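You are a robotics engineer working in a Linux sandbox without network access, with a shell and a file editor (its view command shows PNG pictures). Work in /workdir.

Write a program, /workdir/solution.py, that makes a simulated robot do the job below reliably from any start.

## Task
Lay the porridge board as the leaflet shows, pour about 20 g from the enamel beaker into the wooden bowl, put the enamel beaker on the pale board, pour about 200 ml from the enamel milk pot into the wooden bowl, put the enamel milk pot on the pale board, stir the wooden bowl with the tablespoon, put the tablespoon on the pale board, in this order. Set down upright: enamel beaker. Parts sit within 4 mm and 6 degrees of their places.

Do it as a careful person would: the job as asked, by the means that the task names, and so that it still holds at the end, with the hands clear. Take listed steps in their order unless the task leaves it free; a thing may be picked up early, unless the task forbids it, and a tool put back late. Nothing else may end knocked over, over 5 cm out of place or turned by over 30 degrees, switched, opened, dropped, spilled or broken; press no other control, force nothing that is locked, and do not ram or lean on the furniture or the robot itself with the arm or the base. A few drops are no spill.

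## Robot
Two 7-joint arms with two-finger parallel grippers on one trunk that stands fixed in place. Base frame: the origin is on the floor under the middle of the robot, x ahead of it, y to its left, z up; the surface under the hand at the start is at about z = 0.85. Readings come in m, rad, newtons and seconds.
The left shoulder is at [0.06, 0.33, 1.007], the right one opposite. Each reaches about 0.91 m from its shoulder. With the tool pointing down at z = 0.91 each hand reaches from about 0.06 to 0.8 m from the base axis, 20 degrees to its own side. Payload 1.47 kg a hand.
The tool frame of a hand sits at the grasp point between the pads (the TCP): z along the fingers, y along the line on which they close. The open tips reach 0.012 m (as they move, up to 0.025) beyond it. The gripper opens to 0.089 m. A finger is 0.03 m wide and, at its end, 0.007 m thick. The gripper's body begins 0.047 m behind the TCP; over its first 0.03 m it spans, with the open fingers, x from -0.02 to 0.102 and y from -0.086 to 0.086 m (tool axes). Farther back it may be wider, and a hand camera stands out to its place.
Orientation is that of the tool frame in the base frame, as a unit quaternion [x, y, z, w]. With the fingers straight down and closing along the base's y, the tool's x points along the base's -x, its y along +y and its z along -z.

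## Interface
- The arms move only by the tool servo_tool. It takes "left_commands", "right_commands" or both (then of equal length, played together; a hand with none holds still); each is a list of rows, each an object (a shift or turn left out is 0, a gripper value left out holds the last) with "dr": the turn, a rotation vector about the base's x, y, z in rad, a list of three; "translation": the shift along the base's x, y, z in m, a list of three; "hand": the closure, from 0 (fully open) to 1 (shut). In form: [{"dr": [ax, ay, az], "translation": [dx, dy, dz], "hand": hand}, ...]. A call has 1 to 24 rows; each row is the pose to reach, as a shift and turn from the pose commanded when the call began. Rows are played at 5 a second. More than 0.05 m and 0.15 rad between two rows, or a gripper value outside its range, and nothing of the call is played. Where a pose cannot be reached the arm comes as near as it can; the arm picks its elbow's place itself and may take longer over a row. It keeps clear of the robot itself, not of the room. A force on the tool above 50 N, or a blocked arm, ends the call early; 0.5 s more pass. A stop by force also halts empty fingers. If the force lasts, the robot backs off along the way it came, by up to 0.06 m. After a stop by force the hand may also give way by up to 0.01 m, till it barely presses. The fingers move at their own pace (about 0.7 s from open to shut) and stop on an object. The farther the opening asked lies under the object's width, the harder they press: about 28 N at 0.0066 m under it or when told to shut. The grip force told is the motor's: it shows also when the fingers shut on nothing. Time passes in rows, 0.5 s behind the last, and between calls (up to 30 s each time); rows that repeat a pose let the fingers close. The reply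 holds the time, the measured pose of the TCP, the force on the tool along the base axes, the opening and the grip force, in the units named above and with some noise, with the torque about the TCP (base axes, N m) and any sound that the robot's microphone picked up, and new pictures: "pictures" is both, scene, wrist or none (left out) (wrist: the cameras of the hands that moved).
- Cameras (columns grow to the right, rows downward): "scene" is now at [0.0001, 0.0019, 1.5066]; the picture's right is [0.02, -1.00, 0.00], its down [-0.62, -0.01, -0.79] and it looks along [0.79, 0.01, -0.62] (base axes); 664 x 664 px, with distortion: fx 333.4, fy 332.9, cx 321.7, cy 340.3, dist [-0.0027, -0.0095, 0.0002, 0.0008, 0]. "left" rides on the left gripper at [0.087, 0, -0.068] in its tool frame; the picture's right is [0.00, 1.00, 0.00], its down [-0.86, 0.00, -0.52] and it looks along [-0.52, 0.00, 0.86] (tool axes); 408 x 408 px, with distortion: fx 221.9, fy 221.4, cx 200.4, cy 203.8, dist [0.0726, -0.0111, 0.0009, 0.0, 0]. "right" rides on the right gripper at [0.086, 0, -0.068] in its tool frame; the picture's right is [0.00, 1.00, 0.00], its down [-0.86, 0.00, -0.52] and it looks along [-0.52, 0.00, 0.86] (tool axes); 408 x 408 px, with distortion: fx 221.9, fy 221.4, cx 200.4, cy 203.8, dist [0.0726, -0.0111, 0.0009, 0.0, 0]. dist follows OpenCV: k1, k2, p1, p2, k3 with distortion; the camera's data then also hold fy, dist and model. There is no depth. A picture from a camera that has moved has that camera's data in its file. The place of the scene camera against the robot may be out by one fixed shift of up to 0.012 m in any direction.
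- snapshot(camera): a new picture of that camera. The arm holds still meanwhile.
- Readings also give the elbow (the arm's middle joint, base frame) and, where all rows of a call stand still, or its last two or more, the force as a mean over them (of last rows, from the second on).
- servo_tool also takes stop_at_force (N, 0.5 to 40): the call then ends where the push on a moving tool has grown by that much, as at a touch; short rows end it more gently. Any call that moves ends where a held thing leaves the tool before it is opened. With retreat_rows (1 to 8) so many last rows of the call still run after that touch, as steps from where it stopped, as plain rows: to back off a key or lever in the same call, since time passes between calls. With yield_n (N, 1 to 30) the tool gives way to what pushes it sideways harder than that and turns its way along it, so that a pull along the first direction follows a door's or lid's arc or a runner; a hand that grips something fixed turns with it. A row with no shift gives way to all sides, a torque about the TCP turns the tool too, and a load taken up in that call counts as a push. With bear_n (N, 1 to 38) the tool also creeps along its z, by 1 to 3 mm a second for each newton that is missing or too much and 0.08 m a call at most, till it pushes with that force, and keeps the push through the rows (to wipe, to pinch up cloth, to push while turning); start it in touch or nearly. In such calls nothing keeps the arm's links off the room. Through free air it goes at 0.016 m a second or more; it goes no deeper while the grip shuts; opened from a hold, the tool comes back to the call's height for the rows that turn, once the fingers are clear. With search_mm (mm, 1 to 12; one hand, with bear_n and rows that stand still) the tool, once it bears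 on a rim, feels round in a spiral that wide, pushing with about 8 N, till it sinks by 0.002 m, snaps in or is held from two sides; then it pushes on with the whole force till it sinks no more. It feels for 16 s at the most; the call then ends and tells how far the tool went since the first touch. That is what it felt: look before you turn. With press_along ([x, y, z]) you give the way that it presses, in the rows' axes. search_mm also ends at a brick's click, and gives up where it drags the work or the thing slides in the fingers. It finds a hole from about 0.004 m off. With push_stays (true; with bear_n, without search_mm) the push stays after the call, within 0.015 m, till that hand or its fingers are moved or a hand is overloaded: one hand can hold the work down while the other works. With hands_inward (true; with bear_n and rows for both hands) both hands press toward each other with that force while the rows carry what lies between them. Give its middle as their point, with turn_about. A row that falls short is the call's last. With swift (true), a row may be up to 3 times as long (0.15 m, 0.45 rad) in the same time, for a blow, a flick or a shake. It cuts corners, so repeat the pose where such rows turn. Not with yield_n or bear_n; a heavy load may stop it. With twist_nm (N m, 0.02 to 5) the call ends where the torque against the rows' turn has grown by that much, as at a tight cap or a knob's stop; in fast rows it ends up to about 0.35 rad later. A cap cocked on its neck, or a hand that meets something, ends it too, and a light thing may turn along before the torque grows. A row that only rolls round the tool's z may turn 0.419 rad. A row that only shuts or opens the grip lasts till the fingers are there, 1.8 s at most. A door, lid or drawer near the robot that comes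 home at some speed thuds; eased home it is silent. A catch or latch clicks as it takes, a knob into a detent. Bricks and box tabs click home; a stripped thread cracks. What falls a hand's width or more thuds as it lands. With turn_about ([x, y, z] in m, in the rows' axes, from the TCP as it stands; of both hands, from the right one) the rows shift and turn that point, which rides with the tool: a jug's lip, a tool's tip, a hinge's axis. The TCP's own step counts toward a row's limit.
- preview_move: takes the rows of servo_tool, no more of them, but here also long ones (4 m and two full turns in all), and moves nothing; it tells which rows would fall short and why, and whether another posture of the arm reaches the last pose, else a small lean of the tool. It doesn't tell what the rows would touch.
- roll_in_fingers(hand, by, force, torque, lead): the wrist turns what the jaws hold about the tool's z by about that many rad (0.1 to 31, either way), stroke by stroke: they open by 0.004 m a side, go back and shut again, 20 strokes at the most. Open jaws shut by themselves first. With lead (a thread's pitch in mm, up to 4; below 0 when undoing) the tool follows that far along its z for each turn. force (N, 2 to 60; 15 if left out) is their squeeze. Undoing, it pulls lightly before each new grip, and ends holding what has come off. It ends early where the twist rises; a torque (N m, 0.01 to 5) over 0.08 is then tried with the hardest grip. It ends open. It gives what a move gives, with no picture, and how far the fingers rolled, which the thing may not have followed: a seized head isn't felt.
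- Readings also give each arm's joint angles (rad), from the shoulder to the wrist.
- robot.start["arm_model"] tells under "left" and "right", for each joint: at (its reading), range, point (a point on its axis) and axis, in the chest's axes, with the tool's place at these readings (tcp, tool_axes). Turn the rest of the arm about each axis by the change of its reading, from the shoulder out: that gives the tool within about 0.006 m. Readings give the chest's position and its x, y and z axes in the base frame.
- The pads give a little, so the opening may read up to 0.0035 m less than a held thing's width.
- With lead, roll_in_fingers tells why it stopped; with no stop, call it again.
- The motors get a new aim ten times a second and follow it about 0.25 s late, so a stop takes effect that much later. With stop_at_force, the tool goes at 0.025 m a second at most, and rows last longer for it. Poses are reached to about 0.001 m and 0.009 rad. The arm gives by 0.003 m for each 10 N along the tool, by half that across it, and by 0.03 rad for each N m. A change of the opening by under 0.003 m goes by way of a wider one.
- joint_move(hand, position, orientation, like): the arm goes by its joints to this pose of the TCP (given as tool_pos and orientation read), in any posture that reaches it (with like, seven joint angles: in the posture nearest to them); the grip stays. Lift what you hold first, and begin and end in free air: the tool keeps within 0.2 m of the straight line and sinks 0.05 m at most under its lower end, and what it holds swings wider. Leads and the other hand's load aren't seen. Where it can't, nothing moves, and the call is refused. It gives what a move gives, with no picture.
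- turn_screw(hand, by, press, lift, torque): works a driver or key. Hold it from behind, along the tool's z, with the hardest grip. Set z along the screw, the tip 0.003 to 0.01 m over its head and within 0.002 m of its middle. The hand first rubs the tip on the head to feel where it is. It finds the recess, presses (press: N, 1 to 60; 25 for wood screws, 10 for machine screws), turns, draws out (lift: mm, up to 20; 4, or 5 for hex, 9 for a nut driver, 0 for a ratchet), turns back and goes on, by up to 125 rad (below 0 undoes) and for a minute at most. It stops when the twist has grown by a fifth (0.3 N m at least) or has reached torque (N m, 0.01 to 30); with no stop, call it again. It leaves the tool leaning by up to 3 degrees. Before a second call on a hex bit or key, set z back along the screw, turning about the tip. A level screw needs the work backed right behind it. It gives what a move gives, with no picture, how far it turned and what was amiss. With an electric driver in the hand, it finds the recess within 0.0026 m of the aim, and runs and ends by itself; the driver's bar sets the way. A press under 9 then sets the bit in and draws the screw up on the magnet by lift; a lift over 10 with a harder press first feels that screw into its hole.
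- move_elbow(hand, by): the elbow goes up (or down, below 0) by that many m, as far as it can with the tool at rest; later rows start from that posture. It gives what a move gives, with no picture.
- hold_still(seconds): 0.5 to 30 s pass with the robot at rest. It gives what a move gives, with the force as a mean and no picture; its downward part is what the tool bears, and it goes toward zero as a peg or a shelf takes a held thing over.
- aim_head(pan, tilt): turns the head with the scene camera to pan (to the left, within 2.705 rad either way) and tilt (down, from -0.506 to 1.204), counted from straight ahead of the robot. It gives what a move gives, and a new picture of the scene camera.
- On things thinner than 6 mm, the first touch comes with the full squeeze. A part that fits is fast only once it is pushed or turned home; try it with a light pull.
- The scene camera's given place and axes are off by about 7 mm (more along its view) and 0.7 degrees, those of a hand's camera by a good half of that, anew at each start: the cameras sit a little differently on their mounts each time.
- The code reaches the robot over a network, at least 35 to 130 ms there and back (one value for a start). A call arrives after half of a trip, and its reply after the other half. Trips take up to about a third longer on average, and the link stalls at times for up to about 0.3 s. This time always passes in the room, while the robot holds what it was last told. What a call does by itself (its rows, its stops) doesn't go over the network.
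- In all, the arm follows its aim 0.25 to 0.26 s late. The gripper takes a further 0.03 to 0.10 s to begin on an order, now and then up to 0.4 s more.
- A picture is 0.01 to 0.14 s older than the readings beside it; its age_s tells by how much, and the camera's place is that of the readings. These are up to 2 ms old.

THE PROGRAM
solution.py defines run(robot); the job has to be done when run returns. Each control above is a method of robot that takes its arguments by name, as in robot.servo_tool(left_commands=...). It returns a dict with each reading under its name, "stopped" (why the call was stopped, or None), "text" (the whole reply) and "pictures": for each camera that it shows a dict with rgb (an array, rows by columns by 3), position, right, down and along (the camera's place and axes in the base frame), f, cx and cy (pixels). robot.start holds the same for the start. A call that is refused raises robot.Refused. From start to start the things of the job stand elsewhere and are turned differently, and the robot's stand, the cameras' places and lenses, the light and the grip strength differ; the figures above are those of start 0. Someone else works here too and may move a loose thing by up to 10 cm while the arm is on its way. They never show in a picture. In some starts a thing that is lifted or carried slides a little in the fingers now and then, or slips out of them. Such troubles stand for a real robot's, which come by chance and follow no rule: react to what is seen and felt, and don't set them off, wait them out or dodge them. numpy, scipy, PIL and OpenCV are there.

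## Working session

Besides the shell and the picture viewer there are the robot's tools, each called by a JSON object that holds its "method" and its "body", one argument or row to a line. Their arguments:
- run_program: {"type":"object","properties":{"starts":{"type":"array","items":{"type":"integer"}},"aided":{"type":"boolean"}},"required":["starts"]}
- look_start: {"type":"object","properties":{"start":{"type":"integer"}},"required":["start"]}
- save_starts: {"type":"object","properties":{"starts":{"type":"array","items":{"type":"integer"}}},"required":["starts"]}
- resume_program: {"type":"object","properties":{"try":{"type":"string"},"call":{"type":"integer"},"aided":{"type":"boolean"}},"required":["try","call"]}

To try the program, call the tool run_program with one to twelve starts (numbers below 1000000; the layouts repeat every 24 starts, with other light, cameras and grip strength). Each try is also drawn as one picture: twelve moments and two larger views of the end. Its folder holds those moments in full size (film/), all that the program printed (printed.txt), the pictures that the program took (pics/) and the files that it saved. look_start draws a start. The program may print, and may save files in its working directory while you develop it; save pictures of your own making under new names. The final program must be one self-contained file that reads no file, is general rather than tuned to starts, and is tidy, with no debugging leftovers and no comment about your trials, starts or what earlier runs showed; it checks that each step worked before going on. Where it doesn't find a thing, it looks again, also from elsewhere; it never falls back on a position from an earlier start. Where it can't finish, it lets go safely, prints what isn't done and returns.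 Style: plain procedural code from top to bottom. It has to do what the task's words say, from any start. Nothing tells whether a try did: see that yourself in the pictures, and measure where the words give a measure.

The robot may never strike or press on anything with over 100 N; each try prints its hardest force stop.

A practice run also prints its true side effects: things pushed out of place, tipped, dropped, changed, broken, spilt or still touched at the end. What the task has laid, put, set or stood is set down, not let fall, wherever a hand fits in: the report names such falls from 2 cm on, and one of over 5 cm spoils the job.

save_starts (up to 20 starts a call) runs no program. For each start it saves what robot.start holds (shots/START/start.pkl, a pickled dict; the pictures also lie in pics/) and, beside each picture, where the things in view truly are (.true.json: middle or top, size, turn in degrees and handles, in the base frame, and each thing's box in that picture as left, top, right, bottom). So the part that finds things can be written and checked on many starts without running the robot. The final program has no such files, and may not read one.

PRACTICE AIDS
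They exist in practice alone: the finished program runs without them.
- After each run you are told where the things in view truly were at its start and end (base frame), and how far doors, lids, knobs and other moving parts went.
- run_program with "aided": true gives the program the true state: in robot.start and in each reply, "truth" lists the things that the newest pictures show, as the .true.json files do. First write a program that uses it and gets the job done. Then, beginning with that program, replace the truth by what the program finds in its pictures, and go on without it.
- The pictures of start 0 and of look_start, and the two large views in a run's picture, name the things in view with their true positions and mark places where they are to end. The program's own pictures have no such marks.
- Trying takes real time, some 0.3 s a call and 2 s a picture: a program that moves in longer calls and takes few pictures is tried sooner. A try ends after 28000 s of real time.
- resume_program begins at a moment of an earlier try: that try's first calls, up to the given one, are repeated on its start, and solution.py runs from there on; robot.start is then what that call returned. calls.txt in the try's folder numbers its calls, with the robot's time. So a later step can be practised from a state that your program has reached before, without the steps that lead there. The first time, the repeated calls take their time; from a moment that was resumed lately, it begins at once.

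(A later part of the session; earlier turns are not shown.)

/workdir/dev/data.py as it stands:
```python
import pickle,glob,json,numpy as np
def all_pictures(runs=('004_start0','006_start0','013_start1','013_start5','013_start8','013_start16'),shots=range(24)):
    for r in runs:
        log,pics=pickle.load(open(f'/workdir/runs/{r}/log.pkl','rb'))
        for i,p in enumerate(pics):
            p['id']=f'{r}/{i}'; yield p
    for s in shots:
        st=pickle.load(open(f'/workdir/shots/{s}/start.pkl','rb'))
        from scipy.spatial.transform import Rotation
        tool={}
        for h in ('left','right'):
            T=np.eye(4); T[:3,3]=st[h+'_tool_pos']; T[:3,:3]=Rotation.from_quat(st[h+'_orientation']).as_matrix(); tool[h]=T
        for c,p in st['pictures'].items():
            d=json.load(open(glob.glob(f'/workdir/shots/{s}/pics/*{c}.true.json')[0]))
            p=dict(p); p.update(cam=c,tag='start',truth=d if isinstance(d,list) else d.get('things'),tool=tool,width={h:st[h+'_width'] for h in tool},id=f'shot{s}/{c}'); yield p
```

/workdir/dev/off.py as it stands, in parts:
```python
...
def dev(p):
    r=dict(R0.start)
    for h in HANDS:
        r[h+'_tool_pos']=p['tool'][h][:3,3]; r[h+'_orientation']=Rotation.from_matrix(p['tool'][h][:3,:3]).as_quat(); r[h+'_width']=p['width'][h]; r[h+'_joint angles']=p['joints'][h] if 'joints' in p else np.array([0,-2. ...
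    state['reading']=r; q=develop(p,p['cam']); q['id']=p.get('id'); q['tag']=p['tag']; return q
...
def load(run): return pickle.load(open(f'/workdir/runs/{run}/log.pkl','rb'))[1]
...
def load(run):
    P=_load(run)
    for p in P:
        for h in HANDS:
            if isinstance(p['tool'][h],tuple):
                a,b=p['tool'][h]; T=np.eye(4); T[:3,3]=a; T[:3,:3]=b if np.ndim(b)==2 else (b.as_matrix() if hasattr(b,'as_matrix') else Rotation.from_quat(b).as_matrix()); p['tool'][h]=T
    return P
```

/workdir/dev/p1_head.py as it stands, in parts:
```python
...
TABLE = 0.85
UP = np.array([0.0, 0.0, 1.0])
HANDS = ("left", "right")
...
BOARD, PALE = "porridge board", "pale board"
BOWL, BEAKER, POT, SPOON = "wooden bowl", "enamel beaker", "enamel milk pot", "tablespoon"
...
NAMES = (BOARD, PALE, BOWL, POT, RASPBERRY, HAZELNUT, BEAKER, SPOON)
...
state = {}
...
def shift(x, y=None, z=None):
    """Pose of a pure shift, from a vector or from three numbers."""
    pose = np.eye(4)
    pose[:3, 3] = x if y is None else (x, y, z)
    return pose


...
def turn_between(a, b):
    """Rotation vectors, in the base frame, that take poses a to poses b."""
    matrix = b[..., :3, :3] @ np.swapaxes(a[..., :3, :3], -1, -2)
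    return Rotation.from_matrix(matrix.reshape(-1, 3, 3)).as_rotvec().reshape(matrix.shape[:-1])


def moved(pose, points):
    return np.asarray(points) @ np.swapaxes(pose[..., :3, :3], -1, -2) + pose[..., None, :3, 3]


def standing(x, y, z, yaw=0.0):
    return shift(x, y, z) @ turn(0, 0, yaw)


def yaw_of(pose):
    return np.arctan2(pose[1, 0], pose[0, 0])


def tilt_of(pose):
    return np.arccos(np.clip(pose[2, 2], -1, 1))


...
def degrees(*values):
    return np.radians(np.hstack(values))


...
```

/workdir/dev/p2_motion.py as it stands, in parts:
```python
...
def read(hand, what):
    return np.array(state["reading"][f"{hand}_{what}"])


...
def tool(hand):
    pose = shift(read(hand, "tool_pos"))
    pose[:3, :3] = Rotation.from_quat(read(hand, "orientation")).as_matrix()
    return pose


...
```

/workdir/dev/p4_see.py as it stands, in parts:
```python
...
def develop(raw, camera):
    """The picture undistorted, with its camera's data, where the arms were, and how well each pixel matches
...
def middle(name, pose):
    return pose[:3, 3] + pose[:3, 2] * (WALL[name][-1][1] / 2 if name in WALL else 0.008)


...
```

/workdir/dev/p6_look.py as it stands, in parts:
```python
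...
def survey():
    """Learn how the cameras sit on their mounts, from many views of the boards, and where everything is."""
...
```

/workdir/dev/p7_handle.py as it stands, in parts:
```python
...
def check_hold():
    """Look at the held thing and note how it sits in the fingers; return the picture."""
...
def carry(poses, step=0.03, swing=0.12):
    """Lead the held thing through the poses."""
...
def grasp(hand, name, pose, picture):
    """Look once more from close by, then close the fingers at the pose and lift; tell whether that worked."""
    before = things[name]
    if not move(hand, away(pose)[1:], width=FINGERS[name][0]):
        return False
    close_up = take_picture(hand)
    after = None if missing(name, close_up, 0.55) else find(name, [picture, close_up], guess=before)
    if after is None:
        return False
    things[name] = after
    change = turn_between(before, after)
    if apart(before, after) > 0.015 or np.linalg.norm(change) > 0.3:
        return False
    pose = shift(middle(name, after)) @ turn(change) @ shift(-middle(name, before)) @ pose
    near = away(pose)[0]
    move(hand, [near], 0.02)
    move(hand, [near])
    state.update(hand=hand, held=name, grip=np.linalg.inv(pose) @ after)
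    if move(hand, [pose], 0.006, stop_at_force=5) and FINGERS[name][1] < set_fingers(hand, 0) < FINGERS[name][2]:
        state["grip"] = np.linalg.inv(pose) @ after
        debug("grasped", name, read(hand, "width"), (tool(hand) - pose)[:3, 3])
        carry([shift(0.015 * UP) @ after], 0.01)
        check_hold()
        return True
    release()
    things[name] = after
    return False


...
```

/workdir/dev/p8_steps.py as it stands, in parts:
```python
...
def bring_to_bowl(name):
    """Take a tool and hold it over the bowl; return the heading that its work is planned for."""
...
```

```bash
cd /workdir; cat dev/p8_steps.py dev/dbg.py dev/off.py dev/mock.py; cat /tmp/mk.sh
```

```text
# ---------------------------------------------------------------- the job


def put(name, goals, in_place):
    """Set a thing, held or not, on one of goals(), until a look shows that it is in its place."""
    for _ in range(6):
        try:
            if state["held"] is None:
                take(name, lambda grip: carrying(name, things[name], goals(), LEVELS[2:]))
            hand = state["hand"]
            if not set_down(goals) and not set_down(lambda: relay_goals(name)):
                raise Trouble(f"there is no room to set the {name} down")
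        except Slipped as trouble:
            recover(trouble)
            continue
        if in_place(name, hand):
            return
    raise Trouble(f"the {name} would not come to its place")


def recover(trouble):
    """Get the hand free after a slip or a blocked move, setting down whatever it still holds."""
    debug("recover", trouble)
    hand, name = state["hand"], state["held"]
    if name and FINGERS[name][1] < read(hand, "width") < FINGERS[name][2]:
        try:
            check_hold()
            if set_down(lambda: relay_goals(name)):
                return
        except Slipped:
            pass
        if FINGERS[name][1] < read(hand, "width") < FINGERS[name][2]:
            move(hand, [shift(-0.25 * UP) @ tool(hand)], 0.004, stop_at_force=4)
    if state["held"]:
        release()
        things[name] = upright(name, things[name])
        rest(search(name, hand)["camera"])


def recess(name):
    return turned([things[BOARD] @ shift(RECESS[name])], [0.0], 15 if name in JARS else 30)


def in_recess(name, hand):
    """Look from two sides whether a part sits level in the middle of its recess."""
    first = search(name, hand)
    point = middle(name, things[name])
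    second = look(first["camera"], point, 0.25, bearing(first["camera"], point) - 1.0 * SIDE[first["camera"]], 50)
    free = {BOARD: freedom(BOARD), name: (0.005, 0.005, 0.002, 0.05, 0.05, 1e-6)}
    things.update(fit({BOARD: things[BOARD], name: things[name]}, [first, second] if second else [first], free)[0])
    off = (np.linalg.inv(things[BOARD]) @ things[name])[:3, 3] - RECESS[name]
    debug("in recess?", name, off, np.degrees(tilt_of(things[name])))
    return np.linalg.norm(off) < 0.003 and tilt_of(things[name]) < np.radians(4.5)


def lay(name):
    put(name, lambda: recess(name), in_recess)


def pale_places(name):
    """Places on the pale board, cheapest where they leave most room for the other tools."""
    board = things[PALE] @ turn(0, 0, 0 if things[PALE][0, 1] > 0 else np.pi) @ shift(0, 0, SLAB[PALE][2])
    best = {BEAKER: (0.0, 0.04), POT: (0.1, 0.005), SPOON: (0.05, -0.04)}[name]
    spots = np.array([(x, y) for x in np.arange(-0.13, 0.135, 0.01) for y in np.arange(-0.055, 0.06, 0.01)])
    costs = (10 if name == SPOON else 60) * np.linalg.norm(np.c_[np.abs(spots[:, 0]), spots[:, 1]] - best, axis=1)
    costs += 2.0 * (spots[:, 0] < 0) * (name == POT)
    poses, costs = turned([board @ shift(*spot, 0) for spot in spots], costs, 15 if name == SPOON else 30)
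    points = moved(poses, skin(name))
    foot = points[:, skin(name)[:, 2] < 0.01]
    edge = (np.array(SLAB[PALE][:2]) / 2 - np.abs(moved(np.linalg.inv(board), foot)[..., :2])).min((1, 2))
    room = gap_to_tall(points, name).min(1)
    costs = costs + 60 * np.maximum(0.014 - edge, 0) + 60 * np.maximum(0.025 - room, 0)
    order = np.flatnonzero((edge > 0.002) & (room > 0.006))
    order = order[np.argsort(costs[order])]
    order = np.r_[order[:60], order[60:600:7], order[600::37]]
    return poses[order], costs[order]


def on_pale_board(name, hand):
    search(name, hand)
    local = np.linalg.inv(things[PALE]) @ things[name]
    debug("on pale?", name, local[:3, 3])
    return (np.abs(local[:2, 3]) < np.array(SLAB[PALE][:2]) / 2 - 0.015).all() and tilt_of(local) < 0.1


def put_away(name):
    put(name, lambda: pale_places(name), on_pale_board)


def pouring(name, grip, headings, tilts):
    """Poses (headings x tilts) of a vessel that tips into the bowl toward each heading."""
    tool_axes = np.linalg.inv(grip)
    toward = -tool_axes[:2, 3] if name == POT else tool_axes[:2, 2]
    lip = turn(0, 0, np.arctan2(toward[1], toward[0])) @ shift(WALL[name][-1][0], 0, WALL[name][-1][1])
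    angles, aheads, heights = np.transpose(LIP_PATH[name])
    tipped = [shift(np.interp(tilt, angles, aheads), 0, np.interp(tilt, angles, heights)) @ turn(0, np.radians(tilt), 0)
              for tilt in tilts]
    poses = tipped @ np.linalg.inv(lip)
    poses[:, 2, 3] += np.maximum(0.107 - moved(poses @ tool_axes, [CAMERA])[:, 0, 2], 0)
    return np.array([standing(*things[BOWL][:3, 3], heading) for heading in headings])[:, None] @ poses


def stirring(headings, slopes):
    """Poses of the spoon above the bowl and with its tip on the bowl's floor, for each heading and slope."""
    poses = np.array([standing(*things[BOWL][:3, 3], heading) @ shift(0, 0, 0.0125) @ turn(0, slope, 0) @ shift(-0.099, 0, -0.014)
                      for heading in headings for slope in slopes])
    return np.stack([shift(0.075 * UP) @ poses, poses], 1)


def use_routes(name, grip):
    """Ways of a tool from where it is to its work at the bowl, and their costs."""
    headings = degrees(range(0, 360, 15))
    if name == SPOON:
        work = stirring(headings, degrees(62, 52))
    else:
        work = pouring(name, grip, headings, [point[0] for point in LIP_PATH[name]])
    start = raised(name, things[name], LEVELS[2])
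    over = raised(name, work[:, 0], LEVELS[2])
    costs = 0.25 * np.linalg.norm(turn_between(start, over), axis=1)
    return np.concatenate([np.broadcast_to(start, (len(work), 1, 4, 4)), over[:, None], work], 1), costs


def bring_to_bowl(name):
    """Take a tool and hold it over the bowl; return the heading that its work is planned for."""
    for _ in range(4):
        try:
            take(name, lambda grip: use_routes(name, grip), ["left"])
            keep_track()
            poses, costs = use_routes(name, state["grip"])
            best = choose(state["hand"], poses @ np.linalg.inv(state["grip"]), costs, float(read(state["hand"], "width")),
                          name, state["grip"], range(poses.shape[1]), least=0.002)
            if not best:
                raise Slipped(f"the {name} sits badly in the fingers")
            carry(poses[best[0], :3], 0.025, 0.1)
            return poses[best[0], 2:]
        except Slipped as trouble:
            recover(trouble)
    raise Trouble(f"the {name} could not be brought to the bowl")


def use(name):
    work = bring_to_bowl(name)
    carry(work[1:]); check_hold()
    carry(work[::-1][1:])


LIP_PATH = {
    BEAKER: ((0, -0.01, 0.17), (60, -0.01, 0.122), (90, -0.012, 0.086), (112, -0.005, 0.086)),
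    POT: ((0, -0.03, 0.175), (45, 0.015, 0.145), (70, 0.025, 0.11), (88, 0.025, 0.085)),
}
STEPS = [(f"lay the {name} on the porridge board", lay, name) for name in RECESS] + [
    ("pour 20 g from the enamel beaker", use, BEAKER), ("put the enamel beaker on the pale board", put_away, BEAKER),
    ("pour 200 ml from the enamel milk pot", use, POT), ("put the enamel milk pot on the pale board", put_away, POT),
    ("stir the wooden bowl", use, SPOON), ("put the tablespoon on the pale board", put_away, SPOON)]


def run(robot):
    state.update(robot=robot, reading=robot.start, arms=robot.start["arm_model"], chest=shift(robot.start["chest position"]),
                 errors={camera: np.zeros(6) for camera in (*HANDS, "scene")}, hand="left", held=None,
                 surroundings=[])
    done = 0
    try:
        survey()
        for text, step, name in STEPS:
            debug("STEP", text)
            step(name)
            done += 1
    except (Trouble, robot.Refused) as trouble:
        print(f"Stopped: {trouble}.")
        recover(trouble)
    for hand in HANDS:
        rest(hand)
    for text, _, _ in STEPS[done:]:
        print(f"Not done: {text}.")
import pickle, time, sys
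np.set_printoptions(precision=4, suppress=True, linewidth=170)
PICS = []; T0 = time.time()
def debug(*a):
    print("[%.0f|%.0f]" % (state["reading"].get("time", 0), time.time() - T0), *a)
def keep(camera, tag=""):
    r = state["robot"].snapshot(camera=camera)
    p = dict(r["pictures"][camera]); p.update(cam=camera, tag=tag, truth=r.get("truth"), tool={h: tool(h) for h in HANDS},
        width={h: float(read(h, "width")) for h in HANDS}, time=state["reading"]["time"])
    PICS.append(p)
    return p
def true_pose(t):
    n = t["name"]; yaw = np.radians(t["yaw"])
    if n == PALE: return standing(*t.get("top", t.get("centre"))[:2], TABLE, yaw)
    c = np.array(t["centre"]); T = standing(c[0], c[1], c[2] - t["size"][2] / 2, yaw)
    return T @ shift(-0.02, 0, 0) if n == POT else T
def see_truth(camera="scene", tag=""):
    p = keep(camera, tag)
    for t in p["truth"]:
        if t["name"] in (BOARD, PALE, BOWL, BEAKER, POT, SPOON, *JARS): things[t["name"]] = true_pose(t)
    return {t["name"]: (t.get("centre"), t.get("yaw"), t.get("tilt")) for t in p["truth"]}
def setup(robot):
    arms = robot.start.get("arm_model") or pickle.load(open("/workdir/shots/0/start.pkl", "rb"))["arm_model"]
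    state.update(robot=robot, reading=robot.start, arms=arms, chest=shift(robot.start["chest position"]))
def dump():
    pickle.dump(([], [{k: v for k, v in p.items() if k not in ("smooth", "hidden", "lab")} for p in PICS]), open("log.pkl", "wb"))
SIGNS = []
def debug_signs(signs): SIGNS[:] = signs
import sys,time; sys.path.insert(0,'/workdir/dev')
for f in ('p1_head','p2_motion','p3_plan','p4_see','p5_find','p6_look','p7_handle','p8_steps','dbg'):
    try: exec(compile(open(f'/workdir/dev/{f}.py').read(),f+'.py','exec'))
    except FileNotFoundError: pass
from data import *
from sheet import sheet
NAMES=(BOARD,PALE,BOWL,POT,RASPBERRY,HAZELNUT,BEAKER,SPOON)
class R0: start=pickle.load(open('/workdir/shots/0/start.pkl','rb'))
setup(R0)
def reset(): state['errors']={c:np.zeros(6) for c in ('left','right','scene')}; things.clear(); state['surroundings']=[]
reset()
def dev(p):
    r=dict(R0.start)
    for h in HANDS:
        r[h+'_tool_pos']=p['tool'][h][:3,3]; r[h+'_orientation']=Rotation.from_matrix(p['tool'][h][:3,:3]).as_quat(); r[h+'_width']=p['width'][h]; r[h+'_joint angles']=p['joints'][h] if 'joints' in p else np.array([0,-2.,0,0.5,0,0,0])
    state['reading']=r; q=develop(p,p['cam']); q['id']=p.get('id'); q['tag']=p['tag']; return q
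def truth(p): return {t['name']:true_pose(t) for t in p['truth'] if t['name'] in NAMES}
def load(run): return pickle.load(open(f'/workdir/runs/{run}/log.pkl','rb'))[1]
def show(pic,poses,k=2,mask=None):
    im=np.clip(pic['rgb'],0,255).astype(np.uint8)
    if mask is not None: im=np.where(mask[...,None]>0,im,im//2+np.uint8([0,0,90]))
    im=cv2.resize(im,None,fx=k,fy=k,interpolation=cv2.INTER_CUBIC)
    for n,T in poses.items():
        v=lens(pic)@T
        if v[2,3]<0.02: continue
        for s in SHAPES[n]:
            for u,w in (pixels(v,outline(v,s,3)[0])+0.5)*k-0.5: cv2.circle(im,(int(round(u)),int(round(w))),0 if k>2 else 1,(0,255,0),-1)
    return im
def calibrate_true(pics,T):
    poses={n:T[n] for n in (BOARD,PALE) if n in T}
    old=dict(things); things.update(T)
    r=fit(poses,pics,{n:(1e-6,)*6 for n in poses},(.028,.02,.012,.006,.003,.003),sorted({p['camera'] for p in pics}))
    things.clear(); things.update(old); return r[1]
def tones_of(pic):
    logs=np.log(np.maximum(pic['rgb'],0)+8)
    tones = cv2.transform(logs, np.array([[1, -1, 0], [0, 1, -1], [1 / 3, 1 / 3, 1 / 3]]))
    samples = tones[::4, ::4].reshape(-1, 3)
    samples = samples[samples[:, 2] >= min(np.log(60), np.median(samples[:, 2]))]
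    grey = np.zeros(3)
    for spread in (0.12, 0.08, 0.05, 0.05):
        weights = np.exp(-0.5 * ((samples[:, :2] - grey[:2]) ** 2).sum(1) / spread ** 2) + 1e-9
        grey = weights @ samples / weights.sum()
    return tones-grey
_load=load
def load(run):
    P=_load(run)
    for p in P:
        for h in HANDS:
            if isinstance(p['tool'][h],tuple):
                a,b=p['tool'][h]; T=np.eye(4); T[:3,3]=a; T[:3,:3]=b if np.ndim(b)==2 else (b.as_matrix() if hasattr(b,'as_matrix') else Rotation.from_quat(b).as_matrix()); p['tool'][h]=T
    return P
# kinematic stand-in: perception replaced by the truth
exec(open('/workdir/dev/off.py').read())
import json,glob
VERB=False; LAST=[]
class Refused(Exception): pass
class Mock:
    Refused=Refused
    def __init__(s,k):
        s.start=pickle.load(open(f'/workdir/shots/{k}/start.pkl','rb')); s.q={h:np.array(s.start[h+'_joint angles']) for h in HANDS}; s.w={h:OPEN for h in HANDS}; s.t=0
    def reply(s):
        r={'stopped':None,'time':s.t,'text':''}
        for h in HANDS:
            T=chain(h,s.q[h][None])[0][0]; r[h+'_tool_pos']=T[:3,3]; r[h+'_orientation']=Rotation.from_matrix(T[:3,:3]).as_quat(); r[h+'_joint angles']=s.q[h]; r[h+'_width']=s.w[h]; r[h+'_mean force']=np.zeros(3)
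        return r
    def servo_tool(s,**k):
        for h in HANDS:
            if h+'_commands' in k:
                T=chain(h,s.q[h][None])[0][0]; P=[]
                for row in k[h+'_commands']:
                    p=turn(row.get('dr',[0,0,0]))@T; p[:3,3]=T[:3,3]+row.get('translation',[0,0,0]); P.append(p)
                    if 'hand' in row: s.w[h]=OPEN*(1-row['hand']) if row['hand']<1 else np.mean(FINGERS[state['held']][1:])
                if k.get('stop_at_force')==4:
                    n=state['held']; z=(T@state['grip'])[:3,3]; P=[shift(0,0,support(n,z[None])[0]-z[2])@T]
                s.q[h]=follow(h,s.q[h],np.array([P]))[0][0,-1]; s.t+=0.2*len(P)+0.5
        return s.reply()
    def joint_move(s,hand,like,**k): s.q[hand]=np.array(like); s.t+=3; return s.reply()
    def hold_still(s,seconds): s.t+=seconds; return s.reply()
def truth_of(k):
    d=json.load(open(glob.glob(f'/workdir/shots/{k}/pics/*scene.true.json')[0])); d=d if isinstance(d,list) else d['things']
    T={}
    for t in d:
        if t['name'] in NAMES:
            T[t['name']]=true_pose(t)
            if t['name'] in JARS and t.get('tilt',0)>45:
                T[t['name']]=shift(*t['centre'])@turn(0,0,np.radians(LY[k]))@turn(0,np.pi/2,0)@shift(0,0,-0.026)
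    if PALE not in T: T[PALE]=standing(0.722,0.335,TABLE,-np.pi/2)
    return T
LY={5:-90,8:180}
def survey():
    for h in HANDS: rest(h)
    things.clear(); things.update(TRUE); note_surroundings()
def keep_track(): pass
def take_picture(c): return {'camera':c}
def missing(*a): return False
def find(name,pictures,area=None,guess=None,**k): return things[name]
def check_hold(): things[state['held']]=tool(state['hand'])@state['grip']
def fit(poses,*a,**k): return poses,1
def debug(*a):
    if VERB: print('[%.0f|%.1f]'%(state['reading']['time'],time.time()-T0),*a)
    if a[0]=='chose' and a[2]: LAST[:]=(f"{a[1][0]}{float(a[3].split()[1]):.1f}/{float(a[3].split()[3])*1000:.0f}",)
    if a[0]=='grasped': OUT.append('G'+LAST[0])
    if a[0]=='lowered': OUT.append('P'+LAST[0])
    if a[0]=='STEP': OUT.append('|')
    if a[0]=='recover' or a[0]=='move ended' and not 0.02<a[3]<0.024: OUT.append(str(a[:4]))
    if a[0]=='on pale?': OUT.append('(%.0f,%.0f)'%tuple(1000*a[2][:2]))
def trial(k,change=None):
    global TRUE,OUT
    TRUE=truth_of(k); OUT=[]; t=time.time()
    if change: change(TRUE)
    r=Mock(k); state['surroundings']=[]; run(r); print(k,'sim %.0f cpu %.0f'%(r.t,time.time()-t),*OUT,flush=True)
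if __name__=='__main__':
    VERB=len(sys.argv)>2
    for k in eval(sys.argv[1]): trial(k)
cd /workdir; export OMP_NUM_THREADS=1 OPENBLAS_NUM_THREADS=1; (python3 dev/mock.py "range(0,24,2)" > /tmp/a.txt 2>&1 &  python3 dev/mock.py "range(1,24,2)" > /tmp/b.txt 2>&1; wait); cat /tmp/a.txt /tmp/b.txt | grep -v "Not done"
```

View /workdir/start0/pics/000_scene.png

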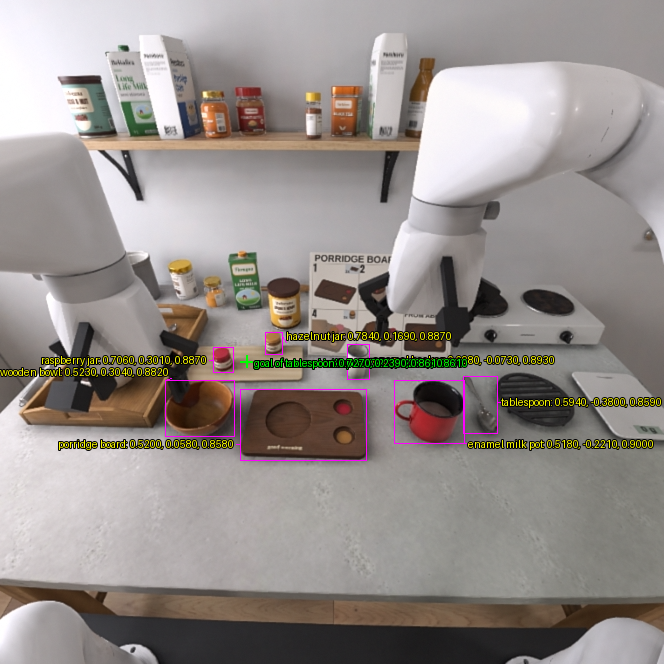

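```bash
cd /workdir; cat dev/sheet.py dev/data.py; ls runs runs/013_start1; head -30 runs/013_start1/calls.txt; python3 - <<'E'
import pickle
s=pickle.load(open('shots/0/start.pkl','rb')); print(s.keys())
E
```

```text
import sys,pickle,numpy as np,cv2
def sheet(ims,path,cols=4,size=408):
    rows=(len(ims)+cols-1)//cols
    out=np.zeros((rows*size,cols*size,3),np.uint8)
    for i,im in enumerate(ims):
        s=size/max(im.shape[:2]); im=cv2.resize(im,None,fx=s,fy=s,interpolation=cv2.INTER_AREA if s<1 else cv2.INTER_CUBIC)[:size,:size]
        out[(i//cols)*size:(i//cols)*size+im.shape[0],(i%cols)*size:(i%cols)*size+im.shape[1]]=im
    cv2.imwrite(path,out[...,::-1])
if __name__=='__main__':
    log,pics=pickle.load(open(sys.argv[1]+'/log.pkl','rb'))
    idx=eval(sys.argv[2]); cols=int(sys.argv[3]) if len(sys.argv)>3 else 4; size=int(sys.argv[4]) if len(sys.argv)>4 else 408
    ims=[]
    for i in idx:
        im=pics[i]['rgb'].copy(); cv2.putText(im,f"{i} {pics[i]['tag']}",(3,14),0,0.45,(255,255,0),1); ims.append(im)
    sheet(ims,'/tmp/m0.png',cols,size)
import pickle,glob,json,numpy as np
def all_pictures(runs=('004_start0','006_start0','013_start1','013_start5','013_start8','013_start16'),shots=range(24)):
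    for r in runs:
        log,pics=pickle.load(open(f'/workdir/runs/{r}/log.pkl','rb'))
        for i,p in enumerate(pics):
            p['id']=f'{r}/{i}'; yield p
    for s in shots:
        st=pickle.load(open(f'/workdir/shots/{s}/start.pkl','rb'))
        from scipy.spatial.transform import Rotation
        tool={}
        for h in ('left','right'):
            T=np.eye(4); T[:3,3]=st[h+'_tool_pos']; T[:3,:3]=Rotation.from_quat(st[h+'_orientation']).as_matrix(); tool[h]=T
        for c,p in st['pictures'].items():
            d=json.load(open(glob.glob(f'/workdir/shots/{s}/pics/*{c}.true.json')[0]))
            p=dict(p); p.update(cam=c,tag='start',truth=d if isinstance(d,list) else d.get('things'),tool=tool,width={h:st[h+'_width'] for h in tool},id=f'shot{s}/{c}'); yield p
runs:
003_start0
004_start0
005_start0
006_start0
007_start0
008_start0
009_start0
010_start0
011_start0
012_start0
013_start1
013_start16
013_start5
013_start8

runs/013_start1:
calls.txt
film
film.png
log.pkl
pics
printed.txt
solution.py
1 3.0 s joint_move
2 5.9 s joint_move
3 7.0 s aim_head
4 7.1 s snapshot
5 37.7 s hold_still
6 41.3 s servo_tool
7 41.3 s snapshot
8 44.3 s servo_tool
9 44.3 s snapshot
10 47.8 s servo_tool
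11 47.9 s snapshot
12 49.9 s servo_tool
13 50.0 s snapshot
14 51.8 s servo_tool
15 51.8 s snapshot
16 53.6 s servo_tool
17 53.7 s snapshot
18 55.3 s servo_tool
19 55.4 s snapshot
20 57.2 s servo_tool
21 57.2 s snapshot
22 60.1 s servo_tool
23 61.5 s joint_move
24 64.5 s servo_tool
25 64.6 s snapshot
26 66.8 s servo_tool
27 66.9 s snapshot
28 70.5 s servo_tool
29 70.5 s snapshot
30 73.3 s servo_tool
dict_keys(['stopped', 'text', 'time', 'left_tool_pos', 'left_orientation', 'left_wrist_force', 'left_ft_torque', 'left_width', 'left_grip_force', 'left_joint angles', 'left_elbow', 'right_tool_pos', 'right_orientation', 'right_wrist_force', 'right_ft_torque', 'right_width', 'right_grip_force', 'right_joint angles', 'right_elbow', 'chest position', 'chest axes', 'head pan, tilt', 'pictures', 'arm_model'])
```

```bash
cd /workdir; df -h . | tail -1; ls runs/013_start1/pics | head -8; cat runs/013_start1/pics/$(ls runs/013_start1/pics | grep json | head -1) | head -c 600; echo; tail -c 1500 runs/013_start1/printed.txt; python3 - <<'E'
import pickle
l,p=pickle.load(open('runs/013_start5/log.pkl','rb'))
for t in p[1]['truth']: print(t)
print(p[1].keys())
E
```

```text
/dev/vda        252G  1.7G   80G   3% /
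000_left.json
000_left.png
000_right.json
000_right.png
000_scene.json
000_scene.png
004_scene.json
004_scene.png
{"position": [0.2443, 0.2083, 1.313], "right": [-0.0012, 1.0, 0.0007], "down": [0.8554, 0.0006, 0.518], "along": [0.518, 0.0012, -0.8554], "f": 221.9, "cx": 200.4, "cy": 203.8, "fy": 221.4, "dist": [0.0726, -0.0111, 0.0009, 0.0, 0], "model": "radial", "age_s": 0.025}
espoon': ([0.625, -0.367, 0.859], 2.0, 0), 'strawberry': ([0.613, 0.572, 0.889], -154.0, 10)}
[0.0, 0.0, 0.01] [-0.03, 0.01, -0.02]
[38|47] chose left None cost 0.12 room 0.142 arm 0.304 margin 0.78 jerk 0.10 reach 0.384 of 15
[41|54] chose left None cost 0.14 room 0.085 arm 0.225 margin 0.90 jerk 0.17 reach 0.466 of 15
[44|61] chose left None cost 0.34 room 0.098 arm 0.215 margin 0.50 jerk 0.27 reach 0.311 of 15
[48|67] chose left None cost 0.11 room 0.095 arm 0.224 margin 0.48 jerk 0.09 reach 0.286 of 18
[50|73] chose left None cost 0.13 room 0.094 arm 0.231 margin 0.61 jerk 0.25 reach 0.446 of 18
[52|76] chose left None cost 0.04 room 0.102 arm 0.228 margin 1.10 jerk 0.08 reach 0.454 of 19
[54|80] chose left None cost 0.03 room 0.097 arm 0.219 margin 1.11 jerk 0.05 reach 0.442 of 18
[55|85] chose left None cost 0.07 room 0.097 arm 0.220 margin 1.12 jerk 0.09 reach 0.489 of 19
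[62|95] chose right None cost 0.14 room 0.122 arm 0.275 margin 0.80 jerk 0.11 reach 0.408 of 15
[64|102] chose right None cost 0.14 room 0.085 arm 0.187 margin 0.98 jerk 0.18 reach 0.471 of 15
[67|108] chose right None cost 0.34 room 0.095 arm 0.187 margin 0.62 jerk 0.29 reach 0.359 of 15
[70|115] chose right None cost 0.26 room 0.097 arm 0.204 margin 0.81 jerk 0.32 reach 0.461 of 17
[73|122] chose right None cost 0.15 room 0.060 arm 0.203 margin 0.64 jerk 0.26 reach 0.306 of 19
[76|128] chose right None cost 0.05 room 0.059 arm 0.234 margin 0.66 jerk 0.08 reach 0.354 of 18
wall end 7606.683132410049
{'name': 'porridge board', 'centre': [0.499, 0.011, 0.858], 'size': [0.28, 0.19, 0.016], 'yaw': -87.0, 'tilt': 0, 'foot_top_z': [0.85, 0.866]}
{'name': 'wooden bowl', 'centre': [0.514, 0.251, 0.882], 'size': [0.154, 0.154, 0.063], 'yaw': -91.0, 'tilt': 0, 'foot_top_z': [0.85, 0.913]}
{'name': 'raspberry jar', 'centre': [0.691, -0.02, 0.874], 'size': [0.048, 0.048, 0.052], 'yaw': 4.0, 'tilt': 90, 'foot_top_z': [0.84, 0.908]}
{'name': 'hazelnut jar', 'centre': [0.725, 0.112, 0.887], 'size': [0.048, 0.048, 0.052], 'yaw': 149.0, 'tilt': 0, 'foot_top_z': [0.861, 0.913]}
{'name': 'enamel beaker', 'centre': [0.69, -0.203, 0.893], 'size': [0.056, 0.056, 0.085], 'yaw': -11.0, 'tilt': 0, 'foot_top_z': [0.85, 0.935]}
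{'name': 'pale board', 'top': [0.724, 0.187, 0.861], 'size': [0.32, 0.15], 'yaw': -91.0}
{'name': 'enamel milk pot', 'centre': [0.508, -0.223, 0.9], 'size': [0.15, 0.11, 0.1], 'yaw': 83.0, 'tilt': 0, 'foot_top_z': [0.85, 0.95], 'handles': [[0.516, -0.154, 0.914]]}
{'name': 'tablespoon', 'centre': [0.593, -0.365, 0.859], 'size': [0.198, 0.041, 0.019], 'yaw': 168.0, 'tilt': 0, 'foot_top_z': [0.85, 0.869], 'handles': [[0.622, -0.371, 0.859]]}
{'name': 'pale board', 'centre': [0.724, 0.187, 0.855], 'size': [0.32, 0.15, 0.011], 'yaw': -91.0, 'tilt': 0, 'foot_top_z': [0.85, 0.861]}
dict_keys(['position', 'right', 'down', 'along', 'f', 'cx', 'cy', 'fy', 'dist', 'model', 'age_s', 'rgb', 'cam', 'tag', 'truth', 'tool', 'width', 'time'])
```

```bash
cd /workdir; cat > dev/dbg.py <<'E'
import pickle, time, sys, copy, traceback
np.set_printoptions(precision=4, suppress=True, linewidth=170)
PICS = []; T0 = time.time(); CALLS = [0]; TAG = [""]; SAVES = {}; LOG = []; TRUTH = {}
def debug(*a):
    if a and a[0] == "STEP": TAG[0] = a[1]; checkpoint()
    print("[%d %.0f|%.0f]" % (CALLS[0], state["reading"].get("time", 0), time.time() - T0), *a)
def checkpoint():
    SAVES[CALLS[0]] = copy.deepcopy(({k: v for k, v in state.items() if k not in ("robot", "reading")}, dict(things)))
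def true_pose(t):
    n = t["name"]; yaw = np.radians(t["yaw"])
    if n == PALE: return standing(*t.get("top", t.get("centre"))[:2], TABLE, yaw)
    c = np.array(t["centre"]); T = standing(c[0], c[1], c[2] - t["size"][2] / 2, yaw)
    return T @ shift(-0.02, 0, 0) if n == POT else T
_call = call
def call(control, **arguments):
    CALLS[0] += 1
    r = _call(control, **arguments)
    LOG.append((CALLS[0], control, {k: v for k, v in r.items() if k not in ("pictures", "text", "truth", "arm_model")}))
    if r.get("stopped"): debug("   stopped:", control, r["stopped"])
    return r
def take_picture(camera):
    CALLS[0] += 1
    r = state["robot"].snapshot(camera=camera)
    if not PICS: print(list(r.keys()))
    raw = r["pictures"][camera]
    p = dict(raw); p.update(cam=camera, tag="%d %s" % (CALLS[0], sys._getframe(1).f_code.co_name), call=CALLS[0], truth=r.get("truth"), tool={h: tool(h) for h in HANDS},
        width={h: float(read(h, "width")) for h in HANDS}, joints={h: read(h, "joint angles") for h in HANDS}, time=state["reading"]["time"],
        things=dict(things), errors=dict(state["errors"]), held=state["held"], hand=state["hand"], grip=state.get("grip"), surroundings=state["surroundings"])
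    p["rgb"] = cv2.imencode(".png", raw["rgb"])[1]
    PICS.append(p); checkpoint()
    for t in p["truth"] or ():
        if t["name"] in NAMES and "centre" in t: TRUTH[t["name"]] = t
    debug("   picture", len(PICS) - 1, camera, p["tag"])
    return develop(raw, camera)
def versus(name, pose=None):
    if name not in TRUTH: return ""
    t = TRUTH[name]; pose = things[name] if pose is None else pose
    c = moved(pose, [{POT: (0.02, 0, 0.05), SPOON: (0, 0, 0.0095), BOARD: (0, 0, 0.008), PALE: (0, 0, 0.0055)}.get(name, (0, 0, t["size"][2] / 2))])[0]
    return "| err mm %s yaw %.0f/%.0f tilt %.1f/%.0f" % (np.round(1000 * (c - t["centre"]), 1), np.degrees(yaw_of(pose)), t["yaw"], np.degrees(tilt_of(pose)), t["tilt"])
def debug_all():
    for n in things: debug("   ", n, things[n][:3, 3], versus(n))
def debug_hold(name, pose, old, fitted, score, picture):
    was = pose @ old
    debug("hold", name, "score %.2f" % score, "width %.4f" % read(state["hand"], "width"), "moved mm", np.round(1000 * (middle(name, fitted) - middle(name, was)), 1),
          "deg", np.round(np.degrees(turn_between(was, fitted)), 1), versus(name, fitted))
def setup(robot):
    arms = robot.start.get("arm_model") or pickle.load(open("/workdir/shots/0/start.pkl", "rb"))["arm_model"]
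    state.update(robot=robot, reading=robot.start, arms=arms, chest=shift(robot.start["chest position"]))
def restore(robot, run, number):
    saves = pickle.load(open(f"/workdir/runs/{run}/saves.pkl", "rb"))
    s, t = saves[max(k for k in saves if k <= number)]
    state.update(s); things.clear(); things.update(t); state.update(robot=robot, reading=robot.start); CALLS[0] = number
def dump():
    pickle.dump((LOG, PICS), open("log.pkl", "wb")); pickle.dump(SAVES, open("saves.pkl", "wb"))
SIGNS = []
def debug_signs(signs): SIGNS[:] = signs
_run = run
def main(robot): _run(robot)
def run(robot):
    try: main(robot)
    except Exception: traceback.print_exc(file=sys.stdout)
    finally: dump(); print("wall", time.time() - T0, "cpu", time.process_time())
E
cat > dev/build.sh <<'E'
#!/bin/bash
# build.sh [extra files]: development build
cd /workdir/dev; cat p1_head.py p2_motion.py p3_plan.py p4_see.py p5_find.py p6_look.py p7_handle.py p8_steps.py dbg.py "$@" > ../solution.py; python3 -m py_compile ../solution.py && echo built
E
chmod +x dev/build.sh
cat > dev/sheet.py <<'E'
import sys,pickle,numpy as np,cv2
def sheet(ims,path,cols=4,size=408):
    rows=(len(ims)+cols-1)//cols
    out=np.zeros((rows*size,cols*size,3),np.uint8)
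    for i,im in enumerate(ims):
        s=size/max(im.shape[:2]); im=cv2.resize(im,None,fx=s,fy=s,interpolation=cv2.INTER_AREA if s<1 else cv2.INTER_CUBIC)[:size,:size]
        out[(i//cols)*size:(i//cols)*size+im.shape[0],(i%cols)*size:(i%cols)*size+im.shape[1]]=im
    cv2.imwrite(path,out[...,::-1])
if __name__=='__main__':
    log,pics=pickle.load(open(sys.argv[1]+'/log.pkl','rb'))
    idx=eval(sys.argv[2]); cols=int(sys.argv[3]) if len(sys.argv)>3 else 4; size=int(sys.argv[4]) if len(sys.argv)>4 else 408
    ims=[]
    for i in idx:
        im=pics[i]['rgb']; im=im.copy() if im.ndim==3 else cv2.imdecode(im,1)
        cv2.putText(im,f"{i} {pics[i]['tag']}",(3,14),0,0.45,(255,255,0),1); ims.append(im)
    sheet(ims,'/tmp/m0.png',cols,size)
E
python3 - <<'E'
import re
s=open('/workdir/dev/off.py').read()
s=s.replace("""    for p in P:
        for h in HANDS:""","""    for p in P:
        if p['rgb'].ndim<3: p['rgb']=cv2.imdecode(p['rgb'],1)
        for h in HANDS:""")
s+='''
def recall(p):
    things.clear(); things.update(p['things']); state.update(errors=dict(p['errors']),held=p['held'],hand=p['hand'],grip=p['grip'],surroundings=p['surroundings']); return dev(p)
'''
open('/workdir/dev/off.py','w').write(s)
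s=open('/workdir/dev/p8_steps.py').read()
s=s.replace("        survey()\n","        survey()\n        debug_all()\n")
open('/workdir/dev/p8_steps.py','w').write(s)
s=open('/workdir/dev/p7_handle.py').read()
s=s.replace("""debug("grasped", name, read(hand, "width"), (tool(hand) - pose)[:3, 3])""","""debug("grasped", name, read(hand, "width"), (tool(hand) - pose)[:3, 3], versus(name))""")
open('/workdir/dev/p7_handle.py','w').write(s)
s=open('/workdir/dev/p8_steps.py').read()
s=s.replace("""np.degrees(tilt_of(things[name])))
    return np.linalg""","""np.degrees(tilt_of(things[name])), versus(name))
    return np.linalg""").replace("""debug("on pale?", name, local[:3, 3])""","""debug("on pale?", name, local[:3, 3], versus(name))""")
open('/workdir/dev/p8_steps.py','w').write(s)
E
cat > dev/x_nopour.py <<'E'
LIP_PATH = {BEAKER: ((0, -0.01, 0.17), (60, -0.01, 0.122), (90, -0.012, 0.086), (112, -0.005, 0.086)),
    POT: ((0, -0.03, 0.175), (45, 0.015, 0.145), (70, 0.025, 0.11), (88, 0.025, 0.085))}
def use(name):
    work = bring_to_bowl(name)
    check_hold()
    if name == SPOON:
        carry([shift(0.01 * UP) @ work[1]]); check_hold(); carry([work[0]])
E
dev/build.sh x_nopour.py
```

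```text
built
```

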